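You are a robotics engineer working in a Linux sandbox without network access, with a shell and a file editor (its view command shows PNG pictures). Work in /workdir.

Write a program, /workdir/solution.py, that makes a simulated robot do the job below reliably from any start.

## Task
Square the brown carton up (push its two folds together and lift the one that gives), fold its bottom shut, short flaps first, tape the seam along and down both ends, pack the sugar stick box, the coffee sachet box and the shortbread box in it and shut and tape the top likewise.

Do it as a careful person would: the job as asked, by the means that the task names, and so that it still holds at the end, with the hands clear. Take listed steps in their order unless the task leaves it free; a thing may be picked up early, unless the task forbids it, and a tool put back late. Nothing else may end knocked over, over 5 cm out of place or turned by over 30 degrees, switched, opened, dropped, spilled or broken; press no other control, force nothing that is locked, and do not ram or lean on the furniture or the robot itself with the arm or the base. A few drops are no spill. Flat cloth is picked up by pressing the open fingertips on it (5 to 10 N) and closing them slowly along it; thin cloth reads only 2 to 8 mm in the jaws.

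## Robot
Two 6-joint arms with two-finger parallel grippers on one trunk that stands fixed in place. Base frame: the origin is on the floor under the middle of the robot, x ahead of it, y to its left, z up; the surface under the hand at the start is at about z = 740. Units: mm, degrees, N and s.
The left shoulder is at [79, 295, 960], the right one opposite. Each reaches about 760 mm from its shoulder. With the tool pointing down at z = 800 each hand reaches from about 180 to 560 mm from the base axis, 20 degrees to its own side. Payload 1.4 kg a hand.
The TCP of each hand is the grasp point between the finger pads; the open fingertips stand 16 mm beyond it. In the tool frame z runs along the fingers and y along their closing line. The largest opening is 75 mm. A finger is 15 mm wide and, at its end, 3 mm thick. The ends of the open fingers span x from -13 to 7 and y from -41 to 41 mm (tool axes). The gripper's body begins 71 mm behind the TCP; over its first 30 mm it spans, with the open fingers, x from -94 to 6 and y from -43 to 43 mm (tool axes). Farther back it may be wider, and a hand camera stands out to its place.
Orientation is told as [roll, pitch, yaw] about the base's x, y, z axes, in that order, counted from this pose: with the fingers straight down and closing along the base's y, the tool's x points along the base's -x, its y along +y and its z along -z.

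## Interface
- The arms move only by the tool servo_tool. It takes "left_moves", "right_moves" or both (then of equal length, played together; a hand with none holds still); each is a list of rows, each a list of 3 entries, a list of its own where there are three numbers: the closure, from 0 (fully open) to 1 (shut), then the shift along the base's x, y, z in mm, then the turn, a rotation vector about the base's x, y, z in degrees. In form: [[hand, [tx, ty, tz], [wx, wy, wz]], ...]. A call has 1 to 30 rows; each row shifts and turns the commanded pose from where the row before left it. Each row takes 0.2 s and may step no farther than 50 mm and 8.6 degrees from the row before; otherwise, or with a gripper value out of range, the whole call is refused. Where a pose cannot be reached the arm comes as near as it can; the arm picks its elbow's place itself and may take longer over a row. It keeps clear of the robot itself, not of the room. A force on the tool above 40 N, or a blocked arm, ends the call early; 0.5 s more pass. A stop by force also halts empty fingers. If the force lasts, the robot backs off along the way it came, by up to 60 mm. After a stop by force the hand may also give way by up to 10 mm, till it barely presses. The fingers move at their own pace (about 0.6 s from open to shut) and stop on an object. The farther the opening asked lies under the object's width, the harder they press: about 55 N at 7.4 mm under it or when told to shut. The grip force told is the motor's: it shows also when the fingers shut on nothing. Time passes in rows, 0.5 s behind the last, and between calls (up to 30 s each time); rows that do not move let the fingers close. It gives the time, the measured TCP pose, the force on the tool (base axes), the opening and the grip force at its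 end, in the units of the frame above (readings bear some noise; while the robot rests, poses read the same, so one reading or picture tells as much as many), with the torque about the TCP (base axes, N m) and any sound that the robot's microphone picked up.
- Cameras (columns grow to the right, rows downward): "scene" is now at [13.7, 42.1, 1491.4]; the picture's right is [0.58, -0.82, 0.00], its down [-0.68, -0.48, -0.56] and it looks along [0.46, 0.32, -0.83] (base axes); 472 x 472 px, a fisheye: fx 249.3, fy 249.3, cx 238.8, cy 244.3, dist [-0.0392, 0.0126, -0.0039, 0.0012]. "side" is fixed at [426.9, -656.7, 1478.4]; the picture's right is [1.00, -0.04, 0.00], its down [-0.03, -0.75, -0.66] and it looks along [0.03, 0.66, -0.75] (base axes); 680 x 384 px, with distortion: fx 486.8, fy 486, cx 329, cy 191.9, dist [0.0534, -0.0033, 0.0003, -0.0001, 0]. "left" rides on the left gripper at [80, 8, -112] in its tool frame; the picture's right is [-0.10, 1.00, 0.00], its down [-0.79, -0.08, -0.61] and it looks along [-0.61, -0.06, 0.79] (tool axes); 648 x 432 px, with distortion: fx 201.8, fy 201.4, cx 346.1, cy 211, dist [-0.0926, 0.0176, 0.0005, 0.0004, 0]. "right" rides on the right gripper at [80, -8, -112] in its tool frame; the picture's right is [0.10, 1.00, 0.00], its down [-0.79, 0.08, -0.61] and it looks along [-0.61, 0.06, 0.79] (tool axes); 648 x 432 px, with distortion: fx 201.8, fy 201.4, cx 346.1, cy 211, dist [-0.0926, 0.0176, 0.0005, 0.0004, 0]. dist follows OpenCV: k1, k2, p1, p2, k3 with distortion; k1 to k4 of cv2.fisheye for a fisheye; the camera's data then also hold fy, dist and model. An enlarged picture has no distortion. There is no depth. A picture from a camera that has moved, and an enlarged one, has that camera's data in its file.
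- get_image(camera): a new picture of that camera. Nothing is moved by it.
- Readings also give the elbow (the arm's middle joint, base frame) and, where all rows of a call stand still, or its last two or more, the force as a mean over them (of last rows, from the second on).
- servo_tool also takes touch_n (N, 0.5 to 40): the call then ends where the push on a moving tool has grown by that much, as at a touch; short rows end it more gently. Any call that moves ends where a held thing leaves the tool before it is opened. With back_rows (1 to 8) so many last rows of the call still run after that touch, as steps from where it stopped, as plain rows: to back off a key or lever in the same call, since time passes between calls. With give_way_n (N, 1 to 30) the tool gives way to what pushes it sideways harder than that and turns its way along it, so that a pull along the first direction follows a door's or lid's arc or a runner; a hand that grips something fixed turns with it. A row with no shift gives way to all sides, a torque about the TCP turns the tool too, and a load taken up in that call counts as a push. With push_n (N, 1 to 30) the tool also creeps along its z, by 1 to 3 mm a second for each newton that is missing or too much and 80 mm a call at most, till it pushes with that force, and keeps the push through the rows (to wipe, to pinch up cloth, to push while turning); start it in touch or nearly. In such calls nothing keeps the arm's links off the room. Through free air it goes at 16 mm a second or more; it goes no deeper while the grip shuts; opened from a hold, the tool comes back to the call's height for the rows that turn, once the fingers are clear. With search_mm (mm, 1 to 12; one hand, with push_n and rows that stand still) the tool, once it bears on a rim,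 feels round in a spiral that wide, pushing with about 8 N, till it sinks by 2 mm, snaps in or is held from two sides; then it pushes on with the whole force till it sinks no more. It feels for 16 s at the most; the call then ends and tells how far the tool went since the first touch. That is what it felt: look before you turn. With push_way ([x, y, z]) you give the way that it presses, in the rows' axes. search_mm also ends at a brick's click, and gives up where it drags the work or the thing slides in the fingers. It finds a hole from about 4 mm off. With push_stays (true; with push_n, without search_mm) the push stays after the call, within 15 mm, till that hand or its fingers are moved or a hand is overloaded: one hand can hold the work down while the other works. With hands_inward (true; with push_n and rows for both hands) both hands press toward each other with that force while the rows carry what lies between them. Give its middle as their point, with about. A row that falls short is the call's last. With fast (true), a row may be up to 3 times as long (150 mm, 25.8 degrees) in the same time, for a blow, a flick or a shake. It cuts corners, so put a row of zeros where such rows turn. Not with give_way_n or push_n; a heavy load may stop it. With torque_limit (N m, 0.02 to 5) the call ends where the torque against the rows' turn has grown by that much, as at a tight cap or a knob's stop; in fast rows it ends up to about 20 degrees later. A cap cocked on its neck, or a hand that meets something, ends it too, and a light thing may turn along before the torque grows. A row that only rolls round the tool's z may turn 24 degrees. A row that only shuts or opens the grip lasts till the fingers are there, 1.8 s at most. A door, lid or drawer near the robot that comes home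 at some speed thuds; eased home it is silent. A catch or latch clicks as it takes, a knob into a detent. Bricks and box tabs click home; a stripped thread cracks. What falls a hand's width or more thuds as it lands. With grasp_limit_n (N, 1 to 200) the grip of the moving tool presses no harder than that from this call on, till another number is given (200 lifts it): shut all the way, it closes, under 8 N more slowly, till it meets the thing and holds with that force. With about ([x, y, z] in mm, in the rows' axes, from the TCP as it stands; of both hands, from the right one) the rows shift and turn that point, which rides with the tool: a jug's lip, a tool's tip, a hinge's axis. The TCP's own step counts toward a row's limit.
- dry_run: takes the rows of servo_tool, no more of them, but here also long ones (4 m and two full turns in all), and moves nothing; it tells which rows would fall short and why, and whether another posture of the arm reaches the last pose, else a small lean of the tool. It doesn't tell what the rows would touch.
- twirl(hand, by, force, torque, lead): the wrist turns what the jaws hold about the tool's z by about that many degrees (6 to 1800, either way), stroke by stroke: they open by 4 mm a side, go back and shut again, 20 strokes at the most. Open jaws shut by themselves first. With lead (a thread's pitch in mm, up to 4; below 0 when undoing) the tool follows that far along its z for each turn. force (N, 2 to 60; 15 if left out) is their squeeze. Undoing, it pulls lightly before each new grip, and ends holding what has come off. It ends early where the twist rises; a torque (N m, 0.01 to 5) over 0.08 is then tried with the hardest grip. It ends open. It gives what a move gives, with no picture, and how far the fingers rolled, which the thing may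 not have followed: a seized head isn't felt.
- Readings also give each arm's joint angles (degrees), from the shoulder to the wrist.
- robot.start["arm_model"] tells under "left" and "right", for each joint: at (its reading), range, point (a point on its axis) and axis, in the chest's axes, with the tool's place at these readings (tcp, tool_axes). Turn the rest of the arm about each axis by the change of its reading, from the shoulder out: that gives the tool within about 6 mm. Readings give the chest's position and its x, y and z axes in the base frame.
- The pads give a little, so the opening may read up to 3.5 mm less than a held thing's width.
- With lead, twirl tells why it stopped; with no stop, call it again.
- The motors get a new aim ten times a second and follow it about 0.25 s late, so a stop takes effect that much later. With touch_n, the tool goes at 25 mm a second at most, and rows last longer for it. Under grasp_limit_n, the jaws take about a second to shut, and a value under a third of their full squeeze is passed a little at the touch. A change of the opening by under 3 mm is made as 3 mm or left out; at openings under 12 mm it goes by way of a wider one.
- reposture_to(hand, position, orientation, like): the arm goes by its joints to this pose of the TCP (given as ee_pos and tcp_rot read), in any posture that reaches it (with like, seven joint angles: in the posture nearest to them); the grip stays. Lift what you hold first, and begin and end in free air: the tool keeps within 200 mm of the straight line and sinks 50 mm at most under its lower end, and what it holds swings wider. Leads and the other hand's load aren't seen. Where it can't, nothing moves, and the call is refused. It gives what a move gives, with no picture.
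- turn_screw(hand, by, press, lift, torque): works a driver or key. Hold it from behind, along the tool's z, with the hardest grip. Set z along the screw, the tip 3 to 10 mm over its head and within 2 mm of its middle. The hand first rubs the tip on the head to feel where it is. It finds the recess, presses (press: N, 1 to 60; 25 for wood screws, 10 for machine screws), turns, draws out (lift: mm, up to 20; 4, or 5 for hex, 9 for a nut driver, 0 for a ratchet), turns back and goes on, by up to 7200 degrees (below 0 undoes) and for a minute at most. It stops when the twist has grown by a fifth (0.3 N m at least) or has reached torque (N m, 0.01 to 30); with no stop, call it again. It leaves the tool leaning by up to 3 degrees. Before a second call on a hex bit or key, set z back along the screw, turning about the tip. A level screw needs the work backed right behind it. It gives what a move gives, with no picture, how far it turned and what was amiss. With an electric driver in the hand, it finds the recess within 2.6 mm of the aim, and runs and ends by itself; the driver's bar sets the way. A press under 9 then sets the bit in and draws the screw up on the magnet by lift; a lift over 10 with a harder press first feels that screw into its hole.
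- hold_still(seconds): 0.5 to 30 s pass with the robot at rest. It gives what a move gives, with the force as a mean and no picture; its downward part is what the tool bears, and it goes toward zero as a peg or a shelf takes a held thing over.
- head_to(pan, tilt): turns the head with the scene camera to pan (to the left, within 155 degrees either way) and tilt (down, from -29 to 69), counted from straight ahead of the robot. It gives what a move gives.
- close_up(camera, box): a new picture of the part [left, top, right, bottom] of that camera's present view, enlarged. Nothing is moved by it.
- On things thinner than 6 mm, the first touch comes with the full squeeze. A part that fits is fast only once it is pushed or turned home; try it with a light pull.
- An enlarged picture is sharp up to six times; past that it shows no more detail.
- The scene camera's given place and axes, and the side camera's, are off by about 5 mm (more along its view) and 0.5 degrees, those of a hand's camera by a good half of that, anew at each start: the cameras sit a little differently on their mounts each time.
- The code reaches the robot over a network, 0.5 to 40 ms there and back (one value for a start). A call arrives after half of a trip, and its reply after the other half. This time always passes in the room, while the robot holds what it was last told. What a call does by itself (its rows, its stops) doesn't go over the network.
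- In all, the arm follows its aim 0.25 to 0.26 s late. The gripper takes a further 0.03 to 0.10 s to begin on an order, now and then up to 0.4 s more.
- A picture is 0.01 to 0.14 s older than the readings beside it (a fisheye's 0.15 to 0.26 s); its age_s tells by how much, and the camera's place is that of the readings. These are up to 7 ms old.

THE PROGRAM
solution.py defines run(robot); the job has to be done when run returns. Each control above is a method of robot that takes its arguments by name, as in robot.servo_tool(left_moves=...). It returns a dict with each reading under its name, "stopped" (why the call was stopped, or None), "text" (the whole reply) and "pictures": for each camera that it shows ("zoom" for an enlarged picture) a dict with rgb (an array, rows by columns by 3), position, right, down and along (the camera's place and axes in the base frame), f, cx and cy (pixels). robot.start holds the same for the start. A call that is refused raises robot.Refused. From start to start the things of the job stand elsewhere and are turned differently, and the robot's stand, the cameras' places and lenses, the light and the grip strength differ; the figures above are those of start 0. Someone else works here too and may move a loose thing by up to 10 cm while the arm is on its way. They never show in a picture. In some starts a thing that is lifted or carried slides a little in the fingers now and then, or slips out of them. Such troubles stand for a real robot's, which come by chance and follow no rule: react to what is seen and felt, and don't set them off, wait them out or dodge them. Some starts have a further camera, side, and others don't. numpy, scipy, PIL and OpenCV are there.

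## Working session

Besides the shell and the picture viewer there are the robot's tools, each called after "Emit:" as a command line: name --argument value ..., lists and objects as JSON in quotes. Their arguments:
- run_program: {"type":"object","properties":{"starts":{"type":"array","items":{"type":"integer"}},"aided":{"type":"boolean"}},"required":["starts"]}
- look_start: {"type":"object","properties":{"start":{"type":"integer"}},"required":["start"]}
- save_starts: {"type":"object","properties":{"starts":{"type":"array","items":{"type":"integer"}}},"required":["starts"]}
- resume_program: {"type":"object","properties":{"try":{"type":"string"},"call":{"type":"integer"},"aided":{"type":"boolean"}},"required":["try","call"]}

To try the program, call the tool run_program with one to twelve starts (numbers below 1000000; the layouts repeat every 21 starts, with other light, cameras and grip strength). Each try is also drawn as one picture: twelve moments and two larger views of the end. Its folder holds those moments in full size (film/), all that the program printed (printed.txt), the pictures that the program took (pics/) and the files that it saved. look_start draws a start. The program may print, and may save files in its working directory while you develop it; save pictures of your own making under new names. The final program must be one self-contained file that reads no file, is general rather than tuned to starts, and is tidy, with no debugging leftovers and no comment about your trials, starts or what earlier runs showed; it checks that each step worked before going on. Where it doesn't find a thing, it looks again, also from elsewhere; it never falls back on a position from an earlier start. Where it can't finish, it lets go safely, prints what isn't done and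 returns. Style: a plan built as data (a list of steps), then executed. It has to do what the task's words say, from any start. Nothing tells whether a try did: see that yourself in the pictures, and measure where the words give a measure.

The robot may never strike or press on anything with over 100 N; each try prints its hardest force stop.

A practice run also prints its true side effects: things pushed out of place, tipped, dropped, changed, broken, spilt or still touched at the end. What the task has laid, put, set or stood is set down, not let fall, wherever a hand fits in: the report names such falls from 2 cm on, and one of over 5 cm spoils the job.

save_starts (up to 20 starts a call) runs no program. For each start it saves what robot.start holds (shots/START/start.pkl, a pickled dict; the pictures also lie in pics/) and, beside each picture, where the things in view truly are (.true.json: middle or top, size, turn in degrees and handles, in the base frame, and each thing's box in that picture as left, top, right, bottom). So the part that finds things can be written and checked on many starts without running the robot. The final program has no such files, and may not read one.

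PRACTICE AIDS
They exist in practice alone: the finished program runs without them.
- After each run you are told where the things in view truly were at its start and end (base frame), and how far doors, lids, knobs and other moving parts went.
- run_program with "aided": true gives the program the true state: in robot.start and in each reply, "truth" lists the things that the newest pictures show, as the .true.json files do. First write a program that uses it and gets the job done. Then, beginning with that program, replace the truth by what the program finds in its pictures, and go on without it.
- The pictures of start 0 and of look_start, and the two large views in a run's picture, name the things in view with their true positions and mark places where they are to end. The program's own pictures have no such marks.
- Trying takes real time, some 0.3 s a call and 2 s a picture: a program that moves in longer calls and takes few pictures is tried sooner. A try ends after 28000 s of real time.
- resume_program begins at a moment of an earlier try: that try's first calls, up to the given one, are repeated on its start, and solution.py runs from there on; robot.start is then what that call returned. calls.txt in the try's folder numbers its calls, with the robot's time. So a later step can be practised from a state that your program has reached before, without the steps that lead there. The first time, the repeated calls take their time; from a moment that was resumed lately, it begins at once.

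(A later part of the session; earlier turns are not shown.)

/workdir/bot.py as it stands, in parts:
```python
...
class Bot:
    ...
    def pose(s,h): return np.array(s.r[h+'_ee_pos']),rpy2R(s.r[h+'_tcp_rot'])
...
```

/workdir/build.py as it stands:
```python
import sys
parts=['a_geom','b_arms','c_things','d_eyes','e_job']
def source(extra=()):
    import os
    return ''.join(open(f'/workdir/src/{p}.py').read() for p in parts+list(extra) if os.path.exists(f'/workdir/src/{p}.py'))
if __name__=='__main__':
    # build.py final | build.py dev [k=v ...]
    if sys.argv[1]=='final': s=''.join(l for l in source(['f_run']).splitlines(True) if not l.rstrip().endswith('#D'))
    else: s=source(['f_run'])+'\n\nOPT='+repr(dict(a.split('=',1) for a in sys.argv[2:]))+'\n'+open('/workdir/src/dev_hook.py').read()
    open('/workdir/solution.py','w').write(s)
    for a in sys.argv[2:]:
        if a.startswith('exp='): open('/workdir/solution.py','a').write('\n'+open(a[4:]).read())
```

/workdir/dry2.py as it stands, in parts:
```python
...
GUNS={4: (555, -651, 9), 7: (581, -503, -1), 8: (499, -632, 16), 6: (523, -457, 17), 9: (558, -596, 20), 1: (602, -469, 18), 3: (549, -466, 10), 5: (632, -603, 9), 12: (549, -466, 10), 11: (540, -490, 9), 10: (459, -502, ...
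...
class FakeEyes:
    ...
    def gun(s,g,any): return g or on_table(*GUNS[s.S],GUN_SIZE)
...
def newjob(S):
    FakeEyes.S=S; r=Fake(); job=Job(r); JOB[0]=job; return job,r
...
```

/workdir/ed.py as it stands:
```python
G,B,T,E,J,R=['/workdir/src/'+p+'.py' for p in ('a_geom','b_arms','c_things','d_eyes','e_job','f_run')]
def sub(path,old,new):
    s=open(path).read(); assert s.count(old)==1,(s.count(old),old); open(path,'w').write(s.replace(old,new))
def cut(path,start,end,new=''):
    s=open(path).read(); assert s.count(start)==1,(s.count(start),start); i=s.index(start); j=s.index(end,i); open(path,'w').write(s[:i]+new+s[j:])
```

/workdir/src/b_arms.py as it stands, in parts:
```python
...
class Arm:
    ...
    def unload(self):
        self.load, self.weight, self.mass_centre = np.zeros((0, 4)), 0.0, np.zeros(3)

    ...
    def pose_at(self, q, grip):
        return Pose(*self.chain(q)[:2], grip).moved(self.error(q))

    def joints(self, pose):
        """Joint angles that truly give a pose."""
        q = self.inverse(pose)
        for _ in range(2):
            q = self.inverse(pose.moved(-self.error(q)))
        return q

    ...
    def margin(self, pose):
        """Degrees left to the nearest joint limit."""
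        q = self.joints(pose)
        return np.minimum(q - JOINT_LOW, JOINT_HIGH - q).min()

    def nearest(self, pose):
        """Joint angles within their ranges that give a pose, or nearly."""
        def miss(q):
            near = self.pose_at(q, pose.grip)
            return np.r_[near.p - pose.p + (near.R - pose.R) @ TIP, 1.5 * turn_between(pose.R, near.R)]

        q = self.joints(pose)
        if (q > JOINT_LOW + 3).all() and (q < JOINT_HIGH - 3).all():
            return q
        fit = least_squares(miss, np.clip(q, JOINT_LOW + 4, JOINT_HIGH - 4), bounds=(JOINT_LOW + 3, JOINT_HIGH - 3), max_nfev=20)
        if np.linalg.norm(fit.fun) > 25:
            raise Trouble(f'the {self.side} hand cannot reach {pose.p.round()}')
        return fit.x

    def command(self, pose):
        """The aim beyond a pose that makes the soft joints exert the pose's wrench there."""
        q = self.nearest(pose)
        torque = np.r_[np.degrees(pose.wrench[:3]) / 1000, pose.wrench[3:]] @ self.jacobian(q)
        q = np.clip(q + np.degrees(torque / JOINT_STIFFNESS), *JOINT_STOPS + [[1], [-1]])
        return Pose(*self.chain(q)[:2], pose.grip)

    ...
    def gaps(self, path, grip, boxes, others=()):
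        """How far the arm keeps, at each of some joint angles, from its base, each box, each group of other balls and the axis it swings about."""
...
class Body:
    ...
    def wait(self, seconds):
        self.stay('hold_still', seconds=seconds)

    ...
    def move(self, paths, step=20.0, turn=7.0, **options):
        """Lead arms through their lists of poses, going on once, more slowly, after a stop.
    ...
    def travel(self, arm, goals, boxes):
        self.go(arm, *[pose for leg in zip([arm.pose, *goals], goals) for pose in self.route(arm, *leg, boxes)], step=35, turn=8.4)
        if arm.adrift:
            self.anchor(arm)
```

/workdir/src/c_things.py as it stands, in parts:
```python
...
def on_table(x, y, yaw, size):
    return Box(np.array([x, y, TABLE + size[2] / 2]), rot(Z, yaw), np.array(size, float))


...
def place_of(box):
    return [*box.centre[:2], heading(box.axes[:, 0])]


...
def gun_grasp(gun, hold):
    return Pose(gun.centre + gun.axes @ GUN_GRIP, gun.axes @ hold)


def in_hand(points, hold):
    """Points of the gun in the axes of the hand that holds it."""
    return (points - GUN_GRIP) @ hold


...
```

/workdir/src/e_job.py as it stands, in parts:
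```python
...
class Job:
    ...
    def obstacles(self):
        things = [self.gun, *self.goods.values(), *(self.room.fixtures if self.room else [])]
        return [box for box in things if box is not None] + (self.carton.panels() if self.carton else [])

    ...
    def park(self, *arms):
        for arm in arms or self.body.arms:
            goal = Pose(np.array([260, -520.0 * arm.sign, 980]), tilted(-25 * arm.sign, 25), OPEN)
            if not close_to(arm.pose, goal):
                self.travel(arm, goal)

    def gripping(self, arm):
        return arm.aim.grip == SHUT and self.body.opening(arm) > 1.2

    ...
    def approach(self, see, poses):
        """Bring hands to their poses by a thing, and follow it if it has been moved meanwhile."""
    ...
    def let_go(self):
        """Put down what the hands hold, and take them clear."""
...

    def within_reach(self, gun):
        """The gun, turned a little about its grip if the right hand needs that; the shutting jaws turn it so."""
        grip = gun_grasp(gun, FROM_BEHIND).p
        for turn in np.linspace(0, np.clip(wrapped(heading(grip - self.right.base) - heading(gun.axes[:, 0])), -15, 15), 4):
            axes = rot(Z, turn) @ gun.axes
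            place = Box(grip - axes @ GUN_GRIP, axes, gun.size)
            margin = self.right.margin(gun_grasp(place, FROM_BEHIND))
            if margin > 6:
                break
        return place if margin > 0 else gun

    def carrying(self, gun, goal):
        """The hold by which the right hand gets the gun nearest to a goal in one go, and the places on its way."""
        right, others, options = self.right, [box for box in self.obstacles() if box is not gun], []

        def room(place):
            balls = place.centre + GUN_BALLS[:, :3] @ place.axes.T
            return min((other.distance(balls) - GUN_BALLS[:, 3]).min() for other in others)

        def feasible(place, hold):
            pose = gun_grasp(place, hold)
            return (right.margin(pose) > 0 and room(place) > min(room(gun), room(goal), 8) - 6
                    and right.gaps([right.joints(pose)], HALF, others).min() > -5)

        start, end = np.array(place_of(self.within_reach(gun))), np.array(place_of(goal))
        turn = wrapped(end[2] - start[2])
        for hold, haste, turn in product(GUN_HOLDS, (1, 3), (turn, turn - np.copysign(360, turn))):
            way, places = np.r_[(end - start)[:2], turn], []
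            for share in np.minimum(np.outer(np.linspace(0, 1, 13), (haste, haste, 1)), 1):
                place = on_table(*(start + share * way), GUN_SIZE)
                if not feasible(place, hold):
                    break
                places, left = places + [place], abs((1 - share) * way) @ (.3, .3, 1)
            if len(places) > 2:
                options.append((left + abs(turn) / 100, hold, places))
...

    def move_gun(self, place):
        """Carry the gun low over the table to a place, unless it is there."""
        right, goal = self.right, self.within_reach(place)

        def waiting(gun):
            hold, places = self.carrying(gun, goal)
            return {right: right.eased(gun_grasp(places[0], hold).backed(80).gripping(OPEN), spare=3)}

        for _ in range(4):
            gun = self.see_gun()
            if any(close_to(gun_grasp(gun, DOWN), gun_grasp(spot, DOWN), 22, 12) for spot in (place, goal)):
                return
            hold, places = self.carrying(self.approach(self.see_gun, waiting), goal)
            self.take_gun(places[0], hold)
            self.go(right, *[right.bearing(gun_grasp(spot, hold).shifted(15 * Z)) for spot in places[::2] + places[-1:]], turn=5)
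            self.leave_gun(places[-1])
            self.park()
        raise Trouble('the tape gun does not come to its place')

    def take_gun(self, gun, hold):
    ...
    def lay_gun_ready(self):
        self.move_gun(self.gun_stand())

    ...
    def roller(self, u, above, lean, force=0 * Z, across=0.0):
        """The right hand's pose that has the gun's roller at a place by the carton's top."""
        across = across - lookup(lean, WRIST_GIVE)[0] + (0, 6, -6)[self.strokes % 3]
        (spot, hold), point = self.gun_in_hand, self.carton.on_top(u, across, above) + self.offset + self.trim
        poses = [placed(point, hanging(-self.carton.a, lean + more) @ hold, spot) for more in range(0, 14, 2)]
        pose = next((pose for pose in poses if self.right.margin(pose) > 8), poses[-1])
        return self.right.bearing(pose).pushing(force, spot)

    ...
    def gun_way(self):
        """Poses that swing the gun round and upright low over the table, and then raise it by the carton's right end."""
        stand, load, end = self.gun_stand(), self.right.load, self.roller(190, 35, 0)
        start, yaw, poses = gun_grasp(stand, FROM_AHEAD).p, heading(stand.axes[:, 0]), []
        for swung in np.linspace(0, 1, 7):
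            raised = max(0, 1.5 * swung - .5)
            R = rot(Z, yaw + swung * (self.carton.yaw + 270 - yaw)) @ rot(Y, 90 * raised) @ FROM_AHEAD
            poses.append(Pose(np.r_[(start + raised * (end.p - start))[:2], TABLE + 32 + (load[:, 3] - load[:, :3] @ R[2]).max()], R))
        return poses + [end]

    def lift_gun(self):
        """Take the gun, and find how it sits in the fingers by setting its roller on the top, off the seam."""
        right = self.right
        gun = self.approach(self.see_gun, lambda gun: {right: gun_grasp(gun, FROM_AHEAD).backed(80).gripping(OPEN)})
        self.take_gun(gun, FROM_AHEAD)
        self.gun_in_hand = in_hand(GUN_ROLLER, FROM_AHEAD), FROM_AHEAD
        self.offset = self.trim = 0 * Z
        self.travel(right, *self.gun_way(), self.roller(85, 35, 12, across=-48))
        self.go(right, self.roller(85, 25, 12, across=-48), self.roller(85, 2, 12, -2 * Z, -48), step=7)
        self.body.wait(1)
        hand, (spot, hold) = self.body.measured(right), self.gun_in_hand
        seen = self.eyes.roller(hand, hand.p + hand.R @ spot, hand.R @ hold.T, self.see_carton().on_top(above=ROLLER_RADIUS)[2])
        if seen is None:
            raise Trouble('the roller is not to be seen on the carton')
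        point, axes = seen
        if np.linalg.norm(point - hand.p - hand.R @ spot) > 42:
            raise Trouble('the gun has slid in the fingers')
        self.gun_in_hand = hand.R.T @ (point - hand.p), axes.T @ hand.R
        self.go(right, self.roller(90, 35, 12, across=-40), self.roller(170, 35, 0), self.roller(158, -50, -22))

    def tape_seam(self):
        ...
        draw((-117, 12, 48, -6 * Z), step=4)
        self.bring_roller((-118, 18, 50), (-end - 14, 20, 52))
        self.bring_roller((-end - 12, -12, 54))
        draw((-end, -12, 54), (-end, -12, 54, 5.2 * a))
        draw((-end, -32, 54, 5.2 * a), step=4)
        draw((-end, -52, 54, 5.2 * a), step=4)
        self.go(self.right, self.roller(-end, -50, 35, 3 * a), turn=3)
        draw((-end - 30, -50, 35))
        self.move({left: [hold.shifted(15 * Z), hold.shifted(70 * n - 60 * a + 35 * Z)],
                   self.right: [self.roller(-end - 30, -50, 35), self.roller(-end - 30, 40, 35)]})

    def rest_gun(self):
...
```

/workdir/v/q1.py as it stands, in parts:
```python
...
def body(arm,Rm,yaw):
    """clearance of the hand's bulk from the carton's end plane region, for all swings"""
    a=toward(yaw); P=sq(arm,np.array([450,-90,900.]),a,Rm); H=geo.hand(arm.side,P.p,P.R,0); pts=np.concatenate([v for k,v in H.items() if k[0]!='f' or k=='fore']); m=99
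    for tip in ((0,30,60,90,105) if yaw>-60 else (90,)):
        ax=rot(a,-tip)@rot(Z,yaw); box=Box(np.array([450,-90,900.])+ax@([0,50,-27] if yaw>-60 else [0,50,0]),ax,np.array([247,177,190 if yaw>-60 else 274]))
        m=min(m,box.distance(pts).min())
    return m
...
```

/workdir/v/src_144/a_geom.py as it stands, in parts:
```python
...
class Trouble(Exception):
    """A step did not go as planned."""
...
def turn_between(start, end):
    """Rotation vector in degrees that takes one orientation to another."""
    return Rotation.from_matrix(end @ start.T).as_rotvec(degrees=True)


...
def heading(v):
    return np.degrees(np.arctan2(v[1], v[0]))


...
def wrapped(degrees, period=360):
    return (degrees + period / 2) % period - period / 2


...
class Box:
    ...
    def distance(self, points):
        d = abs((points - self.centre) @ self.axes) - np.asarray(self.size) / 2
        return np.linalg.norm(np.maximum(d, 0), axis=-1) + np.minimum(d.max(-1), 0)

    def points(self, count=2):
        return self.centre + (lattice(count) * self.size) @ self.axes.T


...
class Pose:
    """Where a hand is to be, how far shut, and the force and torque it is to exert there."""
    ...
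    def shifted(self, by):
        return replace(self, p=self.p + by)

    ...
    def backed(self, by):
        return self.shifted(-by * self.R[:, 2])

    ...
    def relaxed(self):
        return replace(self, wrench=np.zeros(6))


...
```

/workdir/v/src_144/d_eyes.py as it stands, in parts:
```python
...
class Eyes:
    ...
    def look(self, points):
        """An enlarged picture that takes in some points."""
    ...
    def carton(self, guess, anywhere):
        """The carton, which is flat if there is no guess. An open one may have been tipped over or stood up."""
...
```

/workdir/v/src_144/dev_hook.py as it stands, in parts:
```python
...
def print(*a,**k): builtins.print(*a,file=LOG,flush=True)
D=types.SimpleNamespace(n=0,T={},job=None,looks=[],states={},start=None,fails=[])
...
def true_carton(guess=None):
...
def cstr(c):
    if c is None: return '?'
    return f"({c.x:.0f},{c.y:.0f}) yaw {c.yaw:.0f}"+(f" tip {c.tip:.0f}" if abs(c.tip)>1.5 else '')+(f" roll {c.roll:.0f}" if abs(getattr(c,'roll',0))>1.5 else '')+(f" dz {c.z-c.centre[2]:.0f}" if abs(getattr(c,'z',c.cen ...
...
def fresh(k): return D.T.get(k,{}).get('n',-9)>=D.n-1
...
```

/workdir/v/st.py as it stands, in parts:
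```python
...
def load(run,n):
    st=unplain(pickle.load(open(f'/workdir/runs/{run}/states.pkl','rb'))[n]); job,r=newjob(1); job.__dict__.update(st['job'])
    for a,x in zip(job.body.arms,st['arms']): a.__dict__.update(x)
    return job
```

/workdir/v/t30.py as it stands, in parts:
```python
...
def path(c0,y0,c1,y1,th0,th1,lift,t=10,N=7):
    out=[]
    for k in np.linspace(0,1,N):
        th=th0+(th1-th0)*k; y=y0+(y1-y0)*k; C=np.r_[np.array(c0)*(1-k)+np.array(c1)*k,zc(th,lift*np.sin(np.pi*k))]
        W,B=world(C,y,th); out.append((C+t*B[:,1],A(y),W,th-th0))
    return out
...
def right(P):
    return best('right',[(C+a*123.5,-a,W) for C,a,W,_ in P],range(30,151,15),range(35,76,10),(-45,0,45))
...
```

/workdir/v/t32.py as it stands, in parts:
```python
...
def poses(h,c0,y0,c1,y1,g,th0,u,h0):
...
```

```bash
cd /workdir && cat > v/w3.py <<'E'
import sys; sys.path.insert(0,'/workdir')
from dry2 import *
job,r=newjob(14); right=job.right; gun=on_table(*GUNS[14],GUN_SIZE)
grip=gun_grasp(gun,FROM_BEHIND).p
for tilt in (47,52,57):
  H=rot(Y,-tilt)@DOWN
  for turn in (0,-5,-10,-15,-20,-25):
    axes=rot(Z,turn)@gun.axes; p=gun_grasp(Box(grip-axes@GUN_GRIP,axes,gun.size),H)
    try: n=right.pose_at(right.nearest(p),1); m=(n.p-p.p).round(),turn_between(p.R,n.R).round()
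    except Trouble: m='X'
    print(tilt,turn,right.joints(p).round(),round(right.margin(p)),m,right.gaps([right.nearest(p)],OPEN,[])[0,2].round() if m!='X' else '')
E
python3 v/w3.py; grep -h "gun" runs/14[0-2]_start{14,35,56}/log.txt 2>/dev/null | head -8;  grep -h "take_gun" runs/142_start56/track.txt | head -3 | cut -d'|' -f1,3,4
```

```text
47 0 [-41.  87. -58. 138.  44. -73.] -89 (array([-8.,  8., -1.]), array([ -7., -10.,  -9.])) 7.0
47 -5 [-41.  87. -44. 119.  46. -66.] -75 (array([-7.,  7., -1.]), array([-6., -8., -7.])) 8.0
47 -10 [-41.  88. -30. 101.  47. -59.] -61 (array([-5.,  6., -1.]), array([-5., -7., -6.])) 10.0
47 -15 [-41.  88. -18.  84.  49. -53.] -49 (array([-4.,  4., -1.]), array([-4., -5., -4.])) 11.0
47 -20 [-40.  88.  -6.  68.  52. -47.] -37 (array([-3.,  3., -1.]), array([-3., -4., -3.])) 12.0
47 -25 [-40.  88.   4.  54.  55. -41.] -27 (array([-2.,  2., -1.]), array([-2., -3., -2.])) 13.0
52 0 [-43.  88. -54. 133.  39. -73.] -85 (array([-7.,  8., -1.]), array([-6., -8., -9.])) 4.0
52 -5 [-42.  88. -37. 110.  41. -66.] -68 (array([-6.,  6., -1.]), array([-5., -7., -7.])) 4.0
52 -10 [-42.  89. -22.  89.  43. -58.] -53 (array([-4.,  5., -1.]), array([-4., -5., -5.])) 5.0
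52 -15 [-42.  89.  -8.  70.  45. -51.] -39 (array([-3.,  3., -1.]), array([-3., -4., -4.])) 7.0
52 -20 [-41.  89.   5.  52.  48. -45.] -26 (array([-2.,  2., -0.]), array([-2., -2., -2.])) 9.0
52 -25 [-41.  84.  25.  33.  51. -39.] -6 (array([-1.,  1., -0.]), array([-1., -1., -1.])) 12.0
57 0 [-44.  89. -50. 127.  34. -73.] -81 (array([-6.,  7., -1.]), array([-5., -7., -9.])) -8.0
57 -5 [-43.  89. -32. 101.  36. -65.] -63 (array([-5.,  6., -1.]), array([-4., -6., -7.])) -7.0
57 -10 [-43.  90. -14.  77.  38. -57.] -45 (array([-3.,  4., -1.]), array([-3., -4., -5.])) -6.0
57 -15 [-43.  90.   1.  55.  41. -49.] -30 (array([-2.,  2., -0.]), array([-2., -2., -3.])) -4.0
57 -20 [-42.  86.  22.  33.  44. -43.] -9 (array([-1.,  1., -0.]), array([-1., -1., -1.])) -1.0
57 -25 [-42.  78.  40.  19.  47. -37.] 9 (array([ 0.,  0., -0.]), array([0., 0., 0.])) 1.0
   see 13 gun err [0.4 6.9 0.7]
4 #182 t=326 lay the tape gun aside: (492,-252) yaw -90 tip 90 al 2   
8 #237 t=481 lay the tape gun ready: (446,-81) yaw -42 al 87   
13 #341 t=711 take the tape gun to the bottom: (436,-87) yaw -36 l90 r90 f90 b90  
15 #379 t=806 lay the tape gun beside the bottom: (438,-91) yaw -35 l90 r90 f90 b90  
22 #481 t=1021 lay the tape gun ready: (442,-91) yaw -40   
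27 #588 t=1252 take the tape gun to the top: (437,-86) yaw -34 l90 r90 f90 b90  
29 #627 t=1348 lay the tape gun beside the top: (437,-87) yaw -34 l90 r90 f90 b90  
232 servo take_gun<move_gun<lay_gun_ready | red[625,-615,769]37 sug[535,91,758]-40 cof[409,223,760]-89 sho[583,200,757]135 | l[260,521,981]75 r[594,-651,772]75
233 servo take_gun<move_gun<lay_gun_ready | red[635,-624,771]17 sug[535,91,758]-40 cof[409,223,760]-89 sho[583,200,757]135 | l[259,521,981]75 r[595,-651,774]22
332 servo take_gun<lift_gun | red[503,-441,769]54 sug[535,91,758]-40 cof[409,223,760]-89 sho[583,200,757]135 | l[362,-35,939]50 r[490,-486,771]74
```

```bash
cd /workdir && cat > v/p2.py <<'E'
import sys; sys.path.insert(0,'/workdir')
from ed import *
cut(B,'    def nearest(self, pose):','    def command(self, pose):','''    def closest(self, pose):
        """Joint angles within their ranges that come closest to a pose, and how far they miss it."""
        def miss(q):
            near = self.pose_at(q, pose.grip)
            return np.r_[near.p - pose.p + (near.R - pose.R) @ TIP, 1.5 * turn_between(pose.R, near.R)]

        q = self.joints(pose)
        if (q > JOINT_LOW + 3).all() and (q < JOINT_HIGH - 3).all():
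            return q, 0.0
        fit = least_squares(miss, np.clip(q, JOINT_LOW + 4, JOINT_HIGH - 4), bounds=(JOINT_LOW + 3, JOINT_HIGH - 3), max_nfev=20)
        return fit.x, np.linalg.norm(fit.fun)

    def nearest(self, pose):
        """Joint angles that give a pose, or nearly."""
        q, miss = self.closest(pose)
        if miss > 25:
            raise Trouble(f'the {self.side} hand cannot reach {pose.p.round()}')
        return q

''')
cut(J,'    def within_reach(self, gun):','    def move_gun(self, place):','''    def within_reach(self, gun):
        """The gun, turned a little about its grip if the right hand needs that; the shutting jaws turn it so."""
        grip, options = gun_grasp(gun, FROM_BEHIND).p, []
        for turn in np.linspace(0, np.clip(wrapped(heading(grip - self.right.base) - heading(gun.axes[:, 0])), -15, 15), 4):
            axes = rot(Z, turn) @ gun.axes
            place = Box(grip - axes @ GUN_GRIP, axes, gun.size)
            options.append((min(self.right.closest(gun_grasp(place, FROM_BEHIND))[1], 22) + abs(turn) / 5, place))
        return min(options, key=lambda option: option[0])[1]

    def carrying(self, gun, goal):
        """The hold by which the right hand gets the gun nearest to a goal in one go, and the places on its way."""
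        right, others, options = self.right, [box for box in self.obstacles() if box is not gun], []

        def room(place):
            balls = place.centre + GUN_BALLS[:, :3] @ place.axes.T
            return min((other.distance(balls) - GUN_BALLS[:, 3]).min() for other in others)

        start, end = np.array(place_of(self.within_reach(gun))), np.array(place_of(goal))
        need, turn = min(room(gun), room(goal), 8) - 6, wrapped(end[2] - start[2])
        for hold, haste, turn in product(GUN_HOLDS, (1, 3), (turn, turn - np.copysign(360, turn))):
            way, places, strain = np.r_[(end - start)[:2], turn], [], 0.0
            for share in np.minimum(np.outer(np.linspace(0, 1, 13), (haste, haste, 1)), 1):
                place = on_table(*(start + share * way), GUN_SIZE)
                q, miss = right.closest(gun_grasp(place, hold))
                if miss > 16 or room(place) < need or right.gaps([q], HALF, others).min() < -5:
                    break
                places, strain = places + [place], max(strain, miss)
                if len(places) > 2:
                    options.append((abs((1 - share) * way) @ (.3, .3, 1) + strain + abs(turn) / 100, hold, places))
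        if not options:
            raise Trouble('the tape gun cannot be taken where it is')
        return min(options, key=lambda option: option[0])[1:]

''')
sub(J,"            raised = max(0, 1.5 * swung - .5)\n","            raised = swung ** 1.6\n")
E
python3 v/p2.py; python3 v/w2.py | sed -n '1p;6p;8,9p;15p;18p'
```

```text
0 [(0, 13, 26, 0.3), (0, 13, 26, 0.6)] way [29, 28, 24, 33, 53, 63, 33, 11] [171. 195.  28. 128.] 25.0
5 [(0, 13, 16, 0.3), (0, 13, 16, 0.8)] way [27, 25, 20, 31, 52, 62, 33, 11] [170. 214.  28. 203.] 20.0
7 [(0, 13, 26, 0.3), (0, 13, 26, 0.7)] way [29, 28, 24, 34, 53, 64, 33, 15] [171. 191.  28.  44.] 23.0
8 [(0, 13, 29, 0.5), (0, 13, 29, 1.0)] way [26, 23, 18, 30, 50, 61, 33, 11] [170. 224.  28. 116.] 17.0
14 [(0, 13, -49, 0.4), (0, 13, -49, 0.6)] way [26, 23, 18, 30, 50, 61, 33, 11] [170. 224.  28. 198.] 17.0
17 [(0, 13, 19, 0.2), (0, 13, 19, 0.5)] way [33, 33, 31, 41, 58, 57, 33, 33] [165. 130.  28.  34.] -5.0
```

```bash
cd /workdir && python3 - <<'E'
from ed import *
sub(J,'''            raised = swung ** 1.6
            R = rot(Z, yaw + swung * (self.carton.yaw + 270 - yaw)) @ rot(Y, 90 * raised) @ FROM_AHEAD
            poses.append(Pose(np.r_[(start + raised * (end.p - start))[:2], TABLE + 32 + (load[:, 3] - load[:, :3] @ R[2]).max()], R))
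''','''            R = rot(Z, yaw + swung * (self.carton.yaw + 270 - yaw)) @ rot(Y, 90 * swung ** 1.6) @ FROM_AHEAD
            x, y, _ = start + swung ** 3 * (end.p - start)
            poses.append(Pose(np.array([x, y, TABLE + 32 + (load[:, 3] - load[:, :3] @ R[2]).max()]), R))
''')
E
python3 v/w2.py | sed -n '1p;6p;8,9p;15p;18p'; grep "#" runs/145_start61/log.txt | sed -n '9p;13,16p;22,32p' | cut -c1-70
```

```text
0 [(0, 13, 26, 0.3), (0, 13, 26, 0.4)] way [29, 28, 25, 37, 56, 62, 33, 11] [171. 172.  28. 128.] 45.0
5 [(0, 13, 16, 0.2), (0, 13, 16, 0.6)] way [27, 24, 22, 35, 54, 62, 33, 11] [170. 189.  28. 203.] 45.0
7 [(0, 13, 26, 0.2), (0, 13, 26, 0.5)] way [29, 28, 26, 38, 56, 62, 33, 15] [171. 170.  28.  44.] 45.0
8 [(0, 13, 29, 0.4), (0, 13, 29, 0.8)] way [26, 23, 19, 34, 54, 62, 33, 11] [170. 198.  28. 116.] 43.0
14 [(0, 13, -49, 0.4), (0, 13, -49, 0.6)] way [26, 23, 19, 34, 54, 62, 33, 11] [170. 198.  28. 198.] 43.0
17 [(0, 13, 19, 0.2), (0, 13, 19, 0.5)] way [33, 33, 31, 42, 59, 55, 33, 33] [164. 105.  28.  34.] 20.0
8 #198 t=359 lay the tape gun ready: (434,-80) yaw -41 al 87   
12 #288 t=554 hold the bottom shut: (432,-88) yaw -36 l90 r90 f90 b90 
13 #301 t=586 take the tape gun to the bottom: (432,-88) yaw -36 l90 r
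14 #335 t=660 tape the bottom: (438,-92) yaw -34 l90 r90 f90 b90  rrrr
15 #340 t=682 lay the tape gun beside the bottom: (438,-92) yaw -34 l9
21 #440 t=893 pack the shortbread box: (413,-60) yaw -41  [ 53.4 -34.9
22 #441 t=893 lay the tape gun ready: (413,-60) yaw -41   
23 #474 t=960 fold the left top flap: (438,-79) yaw -43 l89 r21  
24 #498 t=1023 fold the right top flap: (436,-78) yaw -41 l89 r88 f36 
25 #517 t=1063 fold the long top flaps: (433,-88) yaw -36 l90 r90 f90 
26 #531 t=1084 hold the top shut: (433,-88) yaw -36 l90 r90 f90 b90  
27 #545 t=1119 take the tape gun to the top: (433,-88) yaw -36 l90 r90
28 #577 t=1192 tape the top: (434,-89) yaw -36 l90 r90 f90 b90  rrrrrr
29 #582 t=1212 lay the tape gun beside the top: (434,-89) yaw -36 l90 
30 #588 t=1222 see that the top is taped: (434,-89) yaw -36 l90 r90 f9
31 #598 t=1238 put the tape gun back: (434,-89) yaw -36 l90 r90 f90 b9
```

```bash
cd /workdir && python3 build.py dev resume=145_start61 steps=4
```

```text
(no output)
```

Emit:
resume_program --try "145_start61" --call 288 --aided true

```text
start 61: the program ran to its end; ended at 701 s after 65 calls; force stops 0; side effects: none; picture: runs/148_start61/film.png
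truly, at the start (base frame, mm): brown carton middle [459.0, -134.0, 742.0], turned -69.0 degrees; sugar stick box middle [308.0, 67.0, 758.0], turned 102.0 degrees; brown carton inside top [418.0, -150.0, 828.0], turned -69.0 degrees; coffee sachet box middle [484.0, 119.0, 760.0], turned -74.0 degrees; shortbread box middle [437.0, 260.0, 757.0], turned -154.0 degrees; brown carton front bottom flap middle [372.0, -167.0, 742.0], turned to 0.0 degrees (shut 90.0, open 0.0); brown carton left bottom flap middle [363.0, -133.0, 749.0], turned to 0.0 degrees (shut 90.0, open 0.0); brown carton back bottom flap middle [433.0, -326.0, 752.0], turned to 0.0 degrees (shut 90.0, open 0.0); brown carton left wall middle [447.0, -101.0, 749.0], turned to 2.0 degrees (shut 90.0, open 0.0); brown carton back wall middle [520.0, -292.0, 752.0], turned to 178.0 degrees (shut 90.0, open 0.0); brown carton front top flap middle [547.0, -100.0, 742.0], turned to 0.0 degrees (shut 90.0, open 0.0); brown carton left top flap middle [531.0, -69.0, 749.0], turned to 0.0 degrees (shut 90.0, open 0.0); brown carton back top flap middle [608.0, -259.0, 752.0], turned to 0.0 degrees (shut 90.0, open 0.0); red tape gun middle [474.0, -510.0, 769.0], turned 14.0 degrees; leaflet middle [795.0, -278.0, 873.0], turned -90.0 degrees
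truly, at the end (base frame, mm): brown carton middle [382.0, -159.0, 876.0], turned -35.0 degrees; sugar stick box middle [290.0, 174.0, 758.0], turned 90.0 degrees; brown carton inside top [432.0, -89.0, 921.0], turned -35.0 degrees; coffee sachet box middle [489.0, 150.0, 760.0], turned -46.0 degrees; shortbread box middle [437.0, 260.0, 757.0], turned -154.0 degrees; red tape gun middle [460.0, -425.0, 769.0], turned 57.0 degrees; brown carton front bottom flap middle [407.0, -124.0, 927.0], turned to 90.2 degrees (shut 90.0, open 0.0); brown carton front top flap middle [383.0, -158.0, 783.0], turned to 1.7 degrees (shut 90.0, open 0.0)
truly, parts that move: brown carton front bottom flap turns from 90 (shut) to 0 (open) degrees: 0 at the start, -1.1 to 90.3 on the way, 90.2 at the end; brown carton left bottom flap turns from 90 (shut) to 0 (open) degrees: 0 at the start, 0 to 143.7 on the way, 90 at the end; brown carton back bottom flap turns from 90 (shut) to 0 (open) degrees: 0 at the start, -2.7 to 90.3 on the way, 90.2 at the end; brown carton left wall turns from 90 (shut) to 0 (open) degrees: 2 at the start, 2 to 135 on the way, 88.2 at the end; brown carton back wall turns from 90 (shut) to 0 (open) degrees: 178 at the start, 45 to 178 on the way, 91.8 at the end; brown carton front top flap turns from 90 (shut) to 0 (open) degrees: 0 at the start, 0 to 3.5 on the way, 1.7 at the end; brown carton left top flap turns from 90 (shut) to 0 (open) degrees: 0 at the start, 0 to 0 on the way, -0 at the end; brown carton back top flap turns from 90 (shut) to 0 (open) degrees: 0 at the start, -0.7 to 0.8 on the way, -0.2 at the end
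0 troubles | 16 #348 t=701 see that the bottom is taped: (434,- | stops 0
```

```bash
cd /workdir && r=$(ls -d runs/148*); cat $r/log.txt | cut -c1-160; grep "gun\|clear" $r/track.txt | sed 's/sug.*| l/ l/' | cut -c1-170
```

```text
resumed 145_start61 288
   see 300 roller seen-read [-4.3 -2.7 -0.7] turn [-1.1  1.3  0.8] err [ 0.4 -0.3  0.6]
13 #301 t=588 take the tape gun to the bottom: (432,-88) yaw -36 l90 r90 f90 b90  
14 #334 t=657 tape the bottom: (434,-90) yaw -36 l90 r90 f90 b90  rrrrrrrrrrrrrrrrrrrr snap
15 #342 t=689 lay the tape gun beside the bottom: (434,-90) yaw -36 l90 r90 f90 b90  
   tint [19. 19. 19. 18. 18. 18. 19. 18. 19. 19. 19. 19. 18. 18. 18. 19. 19. 19. 19. 19. 19. 18. 18. 16. 15. 14. 14. 14.]
   tint [16. 16. 17. 16.]
16 #348 t=701 see that the bottom is taped: (434,-90) yaw -36 l90 r90 f90 b90  
289 close look<look<gun | (432,-88) yaw -36 l90 r90 f90 b90 | red[454,-430,769]56  l[362,-32,941]50 r[445,-175,1004]0
292 close look<look<gun | (432,-88) yaw -36 l90 r90 f90 b90 | red[454,-430,769]56  l[362,-33,941]50 r[434,-491,849]75
293 servo take_gun<lift_gun | (432,-88) yaw -36 l90 r90 f90 b90 | red[454,-430,769]56  l[362,-33,941]50 r[445,-478,772]75
294 servo take_gun<lift_gun | (432,-88) yaw -36 l90 r90 f90 b90 | red[454,-429,769]56  l[362,-33,941]50 r[443,-477,769]22
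295 servo travel<travel<lift_gun | (432,-88) yaw -36 l90 r90 f90 b90 | red[501,-374,902]-172  l[362,-33,941]50 r[524,-353,942]22
296 servo travel<travel<lift_gun | (432,-88) yaw -36 l90 r90 f90 b90 | red[488,-189,1135]-27  l[362,-33,941]50 r[465,-172,1177]22
297 servo lift_gun | (432,-88) yaw -36 l90 r90 f90 b90 | red[486,-187,1090]-33  l[363,-33,941]50 r[465,-170,1131]22
298 hold_ stay<wait<lift_gun | (432,-88) yaw -36 l90 r90 f90 b90 | red[486,-187,1090]-33  l[363,-33,941]50 r[465,-171,1131]22
301 servo lift_gun | (432,-88) yaw -36 l90 r90 f90 b90 | red[644,-233,989]145  l[363,-33,941]50 r[643,-233,1039]22
335 servo travel<travel<rest_gun | (434,-90) yaw -36 l90 r90 f90 b90 | red[487,-190,1411]0  l[442,91,976]0 r[439,-182,1433]22
336 servo travel<travel<rest_gun | (434,-90) yaw -36 l90 r90 f90 b90 | red[527,-344,911]-158  l[442,91,976]0 r[540,-319,958]22
337 servo travel<travel<rest_gun | (434,-90) yaw -36 l90 r90 f90 b90 | red[447,-420,800]70  l[442,91,976]0 r[446,-470,806]22
338 servo travel<travel<rest_gun | (434,-90) yaw -36 l90 r90 f90 b90 | red[457,-421,799]56  l[442,91,976]0 r[443,-473,802]22
339 servo leave_gun<rest_gun<clear_away | (434,-90) yaw -36 l90 r90 f90 b90 | red[458,-422,772]55  l[442,91,976]0 r[444,-473,773]22
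340 servo leave_gun<rest_gun<clear_away | (434,-90) yaw -36 l90 r90 f90 b90 | red[460,-425,769]57  l[442,91,976]0 r[443,-470,847]60
```

```bash
cd /workdir && python3 - <<'E'
from ed import *
sub(J,'''        self.move({left: [hold.shifted(15 * Z), hold.shifted(70 * n - 60 * a + 35 * Z)],
                   self.right: [self.roller(-end - 30, -50, 35), self.roller(-end - 30, 40, 35)]})
''','''        way_back = (-end - 30, -50, 35), (-end - 30, 35, 35), (-40, 35, 28), (80, 35, 14), (190, 35, 0)
        self.move({left: [hold.shifted(15 * Z), hold.shifted(70 * n - 60 * a + 35 * Z)],
                   self.right: [self.roller(*stage) for stage in way_back]}, step=28)
''')
sub(J,'''        self.travel(right, *self.gun_way(), self.roller(85, 35, 12, across=-48))
''','''        self.travel(right, *self.gun_way())
        self.go(right, self.roller(85, 35, 12, across=-48))
''')
E
cat > v/drop.py <<'E'
def experiment(job):
    right=job.right
    def gunstate():
        job.eyes.look(WHOLE_TABLE.points()); t=D.T['red tape gun']; return f"{np.array(t['centre']).round()} yaw {t['yaw']} tilt {t['tilt']} fresh {fresh('red tape gun')}"
    for k in eval(OPT['at']):
        gun=job.approach(job.see_gun,lambda gun:{right:gun_grasp(gun,FROM_AHEAD).backed(80).gripping(OPEN)})
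        job.take_gun(gun,FROM_AHEAD); job.gun_in_hand=in_hand(GUN_ROLLER,FROM_AHEAD),FROM_AHEAD; job.offset=job.trim=0*Z
        W=job.gun_way(); job.travel(right,*W[:min(k,7)+1])
        if k>7: job.go(right,*[job.roller(*s) for s in ((80,35,14),(-40,35,28),(-165,35,35),(-165,-50,35))[:k-7]])
        job.go(right,right.pose.gripping(.6)); job.body.wait(2); right.unload()
        try: job.go(right,right.pose.relaxed().gripping(.3),right.pose.relaxed().gripping(.3).backed(60))
        except Trouble: pass
        job.park(right); print('DROP',k,gunstate(),'carton',cstr(true_carton(job.carton)))
        for _ in range(2):
            try: job.lay_gun_ready(); print('   back',gunstate()); break
            except Trouble as e: print('   FAIL',e,gunstate()); job.let_go()
        else: return
PLAN[int(OPT['slot'])].action=experiment
E
python3 build.py dev resume=148_start61 steps=1 exp=v/drop.py slot=17 "at=(2,3,4,5,6,7,8,9)"
```

```text
(no output)
```

Emit:
resume_program --try "145_start61" --call 346 --aided true

```text
start 61: the program crashed; ended at 694 s after 1 calls; force stops 0; side effects: none; picture: runs/149_start61/film.png
truly, at the start (base frame, mm): brown carton middle [459.0, -134.0, 742.0], turned -69.0 degrees; sugar stick box middle [308.0, 67.0, 758.0], turned 102.0 degrees; brown carton inside top [418.0, -150.0, 828.0], turned -69.0 degrees; coffee sachet box middle [484.0, 119.0, 760.0], turned -74.0 degrees; shortbread box middle [437.0, 260.0, 757.0], turned -154.0 degrees; brown carton front bottom flap middle [372.0, -167.0, 742.0], turned to 0.0 degrees (shut 90.0, open 0.0); brown carton left bottom flap middle [363.0, -133.0, 749.0], turned to 0.0 degrees (shut 90.0, open 0.0); brown carton back bottom flap middle [433.0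, -326.0, 752.0], turned to 0.0 degrees (shut 90.0, open 0.0); brown carton left wall middle [447.0, -101.0, 749.0], turned to 2.0 degrees (shut 90.0, open 0.0); brown carton back wall middle [520.0, -292.0, 752.0], turned to 178.0 degrees (shut 90.0, open 0.0); brown carton front top flap middle [547.0, -100.0, 742.0], turned to 0.0 degrees (shut 90.0, open 0.0); brown carton left top flap middle [531.0, -69.0, 749.0], turned to 0.0 degrees (shut 90.0, open 0.0); brown carton back top flap middle [608.0, -259.0, 752.0], turned to 0.0 degrees (shut 90.0, open 0.0); red tape gun middle [474.0, -510.0, 769.0], turned 14.0 degrees; leaflet middle [795.0, -278.0, 873.0], turned -90.0 degrees
truly, at the end (base frame, mm): brown carton middle [389.0, -162.0, 876.0], turned -34.0 degrees; sugar stick box middle [290.0, 174.0, 758.0], turned 90.0 degrees; brown carton inside top [437.0, -90.0, 921.0], turned -34.0 degrees; coffee sachet box middle [489.0, 150.0, 760.0], turned -46.0 degrees; shortbread box middle [437.0, 260.0, 757.0], turned -154.0 degrees; red tape gun middle [457.0, -427.0, 769.0], turned 55.0 degrees; brown carton front bottom flap middle [413.0, -126.0, 927.0], turned to 90.1 degrees (shut 90.0, open 0.0); brown carton front top flap middle [389.0, -161.0, 783.0], turned to 0.9 degrees (shut 90.0, open 0.0)
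truly, parts that move: brown carton front bottom flap turns from 90 (shut) to 0 (open) degrees: 0 at the start, 0 to 90.3 on the way, 90.1 at the end; brown carton left bottom flap turns from 90 (shut) to 0 (open) degrees: 0 at the start, 0 to 90 on the way, 90 at the end; brown carton back bottom flap turns from 90 (shut) to 0 (open) degrees: 0 at the start, 0 to 90.3 on the way, 90.2 at the end; brown carton left wall turns from 90 (shut) to 0 (open) degrees: 2 at the start, 2 to 88.2 on the way, 88.2 at the end; brown carton back wall turns from 90 (shut) to 0 (open) degrees: 178 at the start, 91.8 to 178 on the way, 91.8 at the end; brown carton front top flap turns from 90 (shut) to 0 (open) degrees: 0 at the start, 0 to 2.4 on the way, 0.9 at the end; brown carton left top flap turns from 90 (shut) to 0 (open) degrees: 0 at the start, 0 to 0 on the way, -0 at the end; brown carton back top flap turns from 90 (shut) to 0 (open) degrees: 0 at the start, -0.2 to 0.3 on the way, 0.2 at the end
0 troubles | | stops 0
Traceback (most recent call last):
  File "solution.py", line 2251, in run
    try: run1(robot)
         ~~~~^^^^^^^
  File "solution.py", line 2261, in run1
    tr,n=[(d.split('/')[-2],n) for d in glob.glob(f'/workdir/runs/{OPT["resume"]}*/calls.txt') for n,t in re.findall(r'^(\d+) ([\d.]+) s',open(d).read(),re.M) if abs(float(t)-robot.start['time_s'])<.16 and int(n) in pickle.load(open(d.replace('calls.txt','states.pkl'),'rb'))][0]; print('resumed',tr,n)
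         ~~~~~~~~~~~~~~~~~~~~~~~~~~~~~~~~~~~~~~~~~~~~~~~~~~~~~~~~~~~~~~~~~~~~~~~~~~~~~~~~~~~~~~~~~~~~~~~~~~~~~~~~~~~~~~~~~~~~~~~~~~~~~~~~~~~~~~~~~~~~~~~~~~~~~~~~~~~~~~~~~~~~~~~~~~~~~~~~~~~~~~~~~~~~~~~~~~~~~~~~~~~~~~~~~~~~~~~~~~~~~~~~~~~~~~~~~~~~~~~~~~~~~~~~~~~~~~~~~~~~~~~~~~~^^^
IndexError: list index out of range
```

```bash
cd /workdir && python3 build.py dev resume=145_start61 steps=1 exp=v/drop.py slot=17 "at=(2,3,4,5,6,7,8,9)"
```

```text
(no output)
```

Emit:
resume_program --try "145_start61" --call 346 --aided true

```text
start 61: the program crashed; ended at 694 s after 1 calls; force stops 0; side effects: none; picture: runs/150_start61/film.png
truly, at the start (base frame, mm): brown carton middle [459.0, -134.0, 742.0], turned -69.0 degrees; sugar stick box middle [308.0, 67.0, 758.0], turned 102.0 degrees; brown carton inside top [418.0, -150.0, 828.0], turned -69.0 degrees; coffee sachet box middle [484.0, 119.0, 760.0], turned -74.0 degrees; shortbread box middle [437.0, 260.0, 757.0], turned -154.0 degrees; brown carton front bottom flap middle [372.0, -167.0, 742.0], turned to 0.0 degrees (shut 90.0, open 0.0); brown carton left bottom flap middle [363.0, -133.0, 749.0], turned to 0.0 degrees (shut 90.0, open 0.0); brown carton back bottom flap middle [433.0, -326.0, 752.0], turned to 0.0 degrees (shut 90.0, open 0.0); brown carton left wall middle [447.0, -101.0, 749.0], turned to 2.0 degrees (shut 90.0, open 0.0); brown carton back wall middle [520.0, -292.0, 752.0], turned to 178.0 degrees (shut 90.0, open 0.0); brown carton front top flap middle [547.0, -100.0, 742.0], turned to 0.0 degrees (shut 90.0, open 0.0); brown carton left top flap middle [531.0, -69.0, 749.0], turned to 0.0 degrees (shut 90.0, open 0.0); brown carton back top flap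 middle [608.0, -259.0, 752.0], turned to 0.0 degrees (shut 90.0, open 0.0); red tape gun middle [474.0, -510.0, 769.0], turned 14.0 degrees; leaflet middle [795.0, -278.0, 873.0], turned -90.0 degrees
truly, at the end (base frame, mm): brown carton middle [389.0, -162.0, 876.0], turned -34.0 degrees; sugar stick box middle [290.0, 174.0, 758.0], turned 90.0 degrees; brown carton inside top [437.0, -90.0, 921.0], turned -34.0 degrees; coffee sachet box middle [489.0, 150.0, 760.0], turned -46.0 degrees; shortbread box middle [437.0, 260.0, 757.0], turned -154.0 degrees; red tape gun middle [457.0, -427.0, 769.0], turned 55.0 degrees; brown carton front bottom flap middle [413.0, -126.0, 927.0], turned to 90.1 degrees (shut 90.0, open 0.0); brown carton front top flap middle [389.0, -161.0, 783.0], turned to 0.9 degrees (shut 90.0, open 0.0)
truly, parts that move: brown carton front bottom flap turns from 90 (shut) to 0 (open) degrees: 0 at the start, 0 to 90.1 on the way, 90.1 at the end; brown carton left bottom flap turns from 90 (shut) to 0 (open) degrees: 0 at the start, 0 to 0 on the way, 0 at the end; brown carton back bottom flap turns from 90 (shut) to 0 (open) degrees: 0 at the start, 0 to 0 on the way, 0 at the end; brown carton left wall turns from 90 (shut) to 0 (open) degrees: 2 at the start, 2 to 2 on the way, 2 at the end; brown carton back wall turns from 90 (shut) to 0 (open) degrees: 178 at the start, 178 to 178 on the way, 178 at the end; brown carton front top flap turns from 90 (shut) to 0 (open) degrees: 0 at the start, 0 to 0.9 on the way, 0.9 at the end; brown carton left top flap turns from 90 (shut) to 0 (open) degrees: 0 at the start, 0 to 0 on the way, 0 at the end; brown carton back top flap turns from 90 (shut) to 0 (open) degrees: 0 at the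 start, 0 to 0 on the way, 0 at the end
0 troubles | | stops 0
Traceback (most recent call last):
  File "solution.py", line 2251, in run
    try: run1(robot)
         ~~~~^^^^^^^
  File "solution.py", line 2261, in run1
    tr,n=[(d.split('/')[-2],n) for d in glob.glob(f'/workdir/runs/{OPT["resume"]}*/calls.txt') for n,t in re.findall(r'^(\d+) ([\d.]+) s',open(d).read(),re.M) if abs(float(t)-robot.start['time_s'])<.16 and int(n) in pickle.load(open(d.replace('calls.txt','states.pkl'),'rb'))][0]; print('resumed',tr,n)
         ~~~~~~~~~~~~~~~~~~~~~~~~~~~~~~~~~~~~~~~~~~~~~~~~~~~~~~~~~~~~~~~~~~~~~~~~~~~~~~~~~~~~~~~~~~~~~~~~~~~~~~~~~~~~~~~~~~~~~~~~~~~~~~~~~~~~~~~~~~~~~~~~~~~~~~~~~~~~~~~~~~~~~~~~~~~~~~~~~~~~~~~~~~~~~~~~~~~~~~~~~~~~~~~~~~~~~~~~~~~~~~~~~~~~~~~~~~~~~~~~~~~~~~~~~~~~~~~~~~~~~~~~~~~^^^
IndexError: list index out of range
```

```bash
cd /workdir && r=$(ls -d runs/150*); cat $r/log.txt | cut -c1-160
```

```text
(no output)
```

```bash
cd /workdir && sed -n 340,348p runs/145_start61/calls.txt | tr '\n' ';'; python3 -c "
import pickle;print(sorted(pickle.load(open('runs/145_start61/states.pkl','rb'))))"; sed -n 340,347p runs/145_start61/track.txt | cut -c1-50
```

```text
340 681.8 s servo_tool;341 681.8 s close_up;342 682.0 s close_up;343 687.8 s servo_tool;344 688.9 s hold_still;345 688.9 s get_image;346 694.7 s servo_tool;347 694.7 s close_up;348 695.2 s close_up;[13, 56, 101, 132, 144, 153, 176, 188, 198, 232, 256, 275, 288, 301, 335, 340, 346, 359, 371, 394, 417, 440, 441, 474, 498, 517, 531, 545, 577, 582, 588, 598]
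340 servo travel<travel<park | (438,-92) yaw -34 l
341 close look<look<carton | (438,-92) yaw -34 l90
342 close look<look<bare_top | (438,-92) yaw -34 l
343 servo travel<travel<check_tape | (438,-92) yaw
344 hold_ stay<wait<check_tape | (438,-92) yaw -34
345 get_i hand_view<hv<bare_end | (438,-92) yaw -3
346 servo travel<travel<park | (438,-92) yaw -34 l
347 close look<look<carton | (438,-92) yaw -34 l90
```

```bash
cd /workdir && sed -i "s/robot.start\['time_s'\])<.16/robot.start['time_s'])<1.5/" src/dev_hook.py && python3 build.py dev resume=145_start61 steps=1 exp=v/drop.py slot=17 "at=(2,3,4,5,6,7,8,9)"
```

```text
(no output)
```

Emit:
resume_program --try "145_start61" --call 346 --aided true

```text
start 61: the program ran to its end; ended at 850 s after 101 calls; force stops 0; side effects: none; picture: runs/151_start61/film.png
truly, at the start (base frame, mm): brown carton middle [459.0, -134.0, 742.0], turned -69.0 degrees; sugar stick box middle [308.0, 67.0, 758.0], turned 102.0 degrees; brown carton inside top [418.0, -150.0, 828.0], turned -69.0 degrees; coffee sachet box middle [484.0, 119.0, 760.0], turned -74.0 degrees; shortbread box middle [437.0, 260.0, 757.0], turned -154.0 degrees; brown carton front bottom flap middle [372.0, -167.0, 742.0], turned to 0.0 degrees (shut 90.0, open 0.0); brown carton left bottom flap middle [363.0, -133.0, 749.0], turned to 0.0 degrees (shut 90.0, open 0.0); brown carton back bottom flap middle [433.0, -326.0, 752.0], turned to 0.0 degrees (shut 90.0, open 0.0); brown carton left wall middle [447.0, -101.0, 749.0], turned to 2.0 degrees (shut 90.0, open 0.0); brown carton back wall middle [520.0, -292.0, 752.0], turned to 178.0 degrees (shut 90.0, open 0.0); brown carton front top flap middle [547.0,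 -100.0, 742.0], turned to 0.0 degrees (shut 90.0, open 0.0); brown carton left top flap middle [531.0, -69.0, 749.0], turned to 0.0 degrees (shut 90.0, open 0.0); brown carton back top flap middle [608.0, -259.0, 752.0], turned to 0.0 degrees (shut 90.0, open 0.0); red tape gun middle [474.0, -510.0, 769.0], turned 14.0 degrees; leaflet middle [795.0, -278.0, 873.0], turned -90.0 degrees
truly, at the end (base frame, mm): brown carton middle [389.0, -162.0, 876.0], turned -34.0 degrees; sugar stick box middle [290.0, 174.0, 758.0], turned 90.0 degrees; brown carton inside top [437.0, -90.0, 921.0], turned -34.0 degrees; coffee sachet box middle [489.0, 150.0, 760.0], turned -46.0 degrees; shortbread box middle [437.0, 260.0, 757.0], turned -154.0 degrees; red tape gun middle [577.0, -337.0, 799.0], turned -172.0 degrees; brown carton front bottom flap middle [413.0, -126.0, 927.0], turned to 90.1 degrees (shut 90.0, open 0.0); brown carton front top flap middle [389.0, -161.0, 783.0], turned to 0.9 degrees (shut 90.0, open 0.0)
truly, parts that move: brown carton front bottom flap turns from 90 (shut) to 0 (open) degrees: 0 at the start, 0 to 90.1 on the way, 90.1 at the end; brown carton left bottom flap turns from 90 (shut) to 0 (open) degrees: 0 at the start, 0 to 90 on the way, 90 at the end; brown carton back bottom flap turns from 90 (shut) to 0 (open) degrees: 0 at the start, 0 to 90.2 on the way, 90.2 at the end; brown carton left wall turns from 90 (shut) to 0 (open) degrees: 2 at the start, 2 to 88.2 on the way, 88.2 at the end; brown carton back wall turns from 90 (shut) to 0 (open) degrees: 178 at the start, 91.8 to 178 on the way, 91.8 at the end; brown carton front top flap turns from 90 (shut) to 0 (open) degrees: 0 at the start, 0 to 0.9 on the way, 0.9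 at the end; brown carton left top flap turns from 90 (shut) to 0 (open) degrees: 0 at the start, 0 to 0 on the way, 0 at the end; brown carton back top flap turns from 90 (shut) to 0 (open) degrees: 0 at the start, 0 to 0.2 on the way, 0.2 at the end
0 troubles | 17 #442 t=850 tip the carton over: (440,-92) yaw - | stops 0
```

```bash
cd /workdir && r=$(ls -d runs/151*); cat $r/log.txt | cut -c1-160
```

```text
resumed 145_start61 346
DROP 2 [ 440. -454.  769.] yaw 107.0 tilt 0 fresh True carton (440,-92) yaw -34 l90 r90 f90 b90
   back [ 456. -429.  769.] yaw 55.0 tilt 0 fresh True
DROP 3 [ 459. -431.  769.] yaw 158.0 tilt 0 fresh True carton (440,-92) yaw -34 l90 r90 f90 b90
   back [ 460. -425.  769.] yaw 55.0 tilt 0 fresh True
DROP 4 [ 488. -350.  769.] yaw -156.0 tilt 0 fresh True carton (440,-92) yaw -34 l90 r90 f90 b90
   back [ 459. -428.  769.] yaw 55.0 tilt 0 fresh True
DROP 5 [ 577. -337.  799.] yaw -172.0 tilt 90 fresh True carton (440,-92) yaw -34 l90 r90 f90 b90
   see 429 gun err [-38.7 240.2 132.9]
   see 430 gun err [-40.2 238.1 131.5]
   FAIL the tape gun cannot be taken where it is [ 577. -337.  799.] yaw -172.0 tilt 90 fresh True
   see 436 gun err [-41.4 237.3 131. ]
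   see 437 gun err [-41.4 237.2 130.8]
   FAIL the tape gun cannot be taken where it is [ 577. -337.  799.] yaw -172.0 tilt 90 fresh True
17 #442 t=850 tip the carton over: (440,-92) yaw -34 l90 r90 f90 b90  
```

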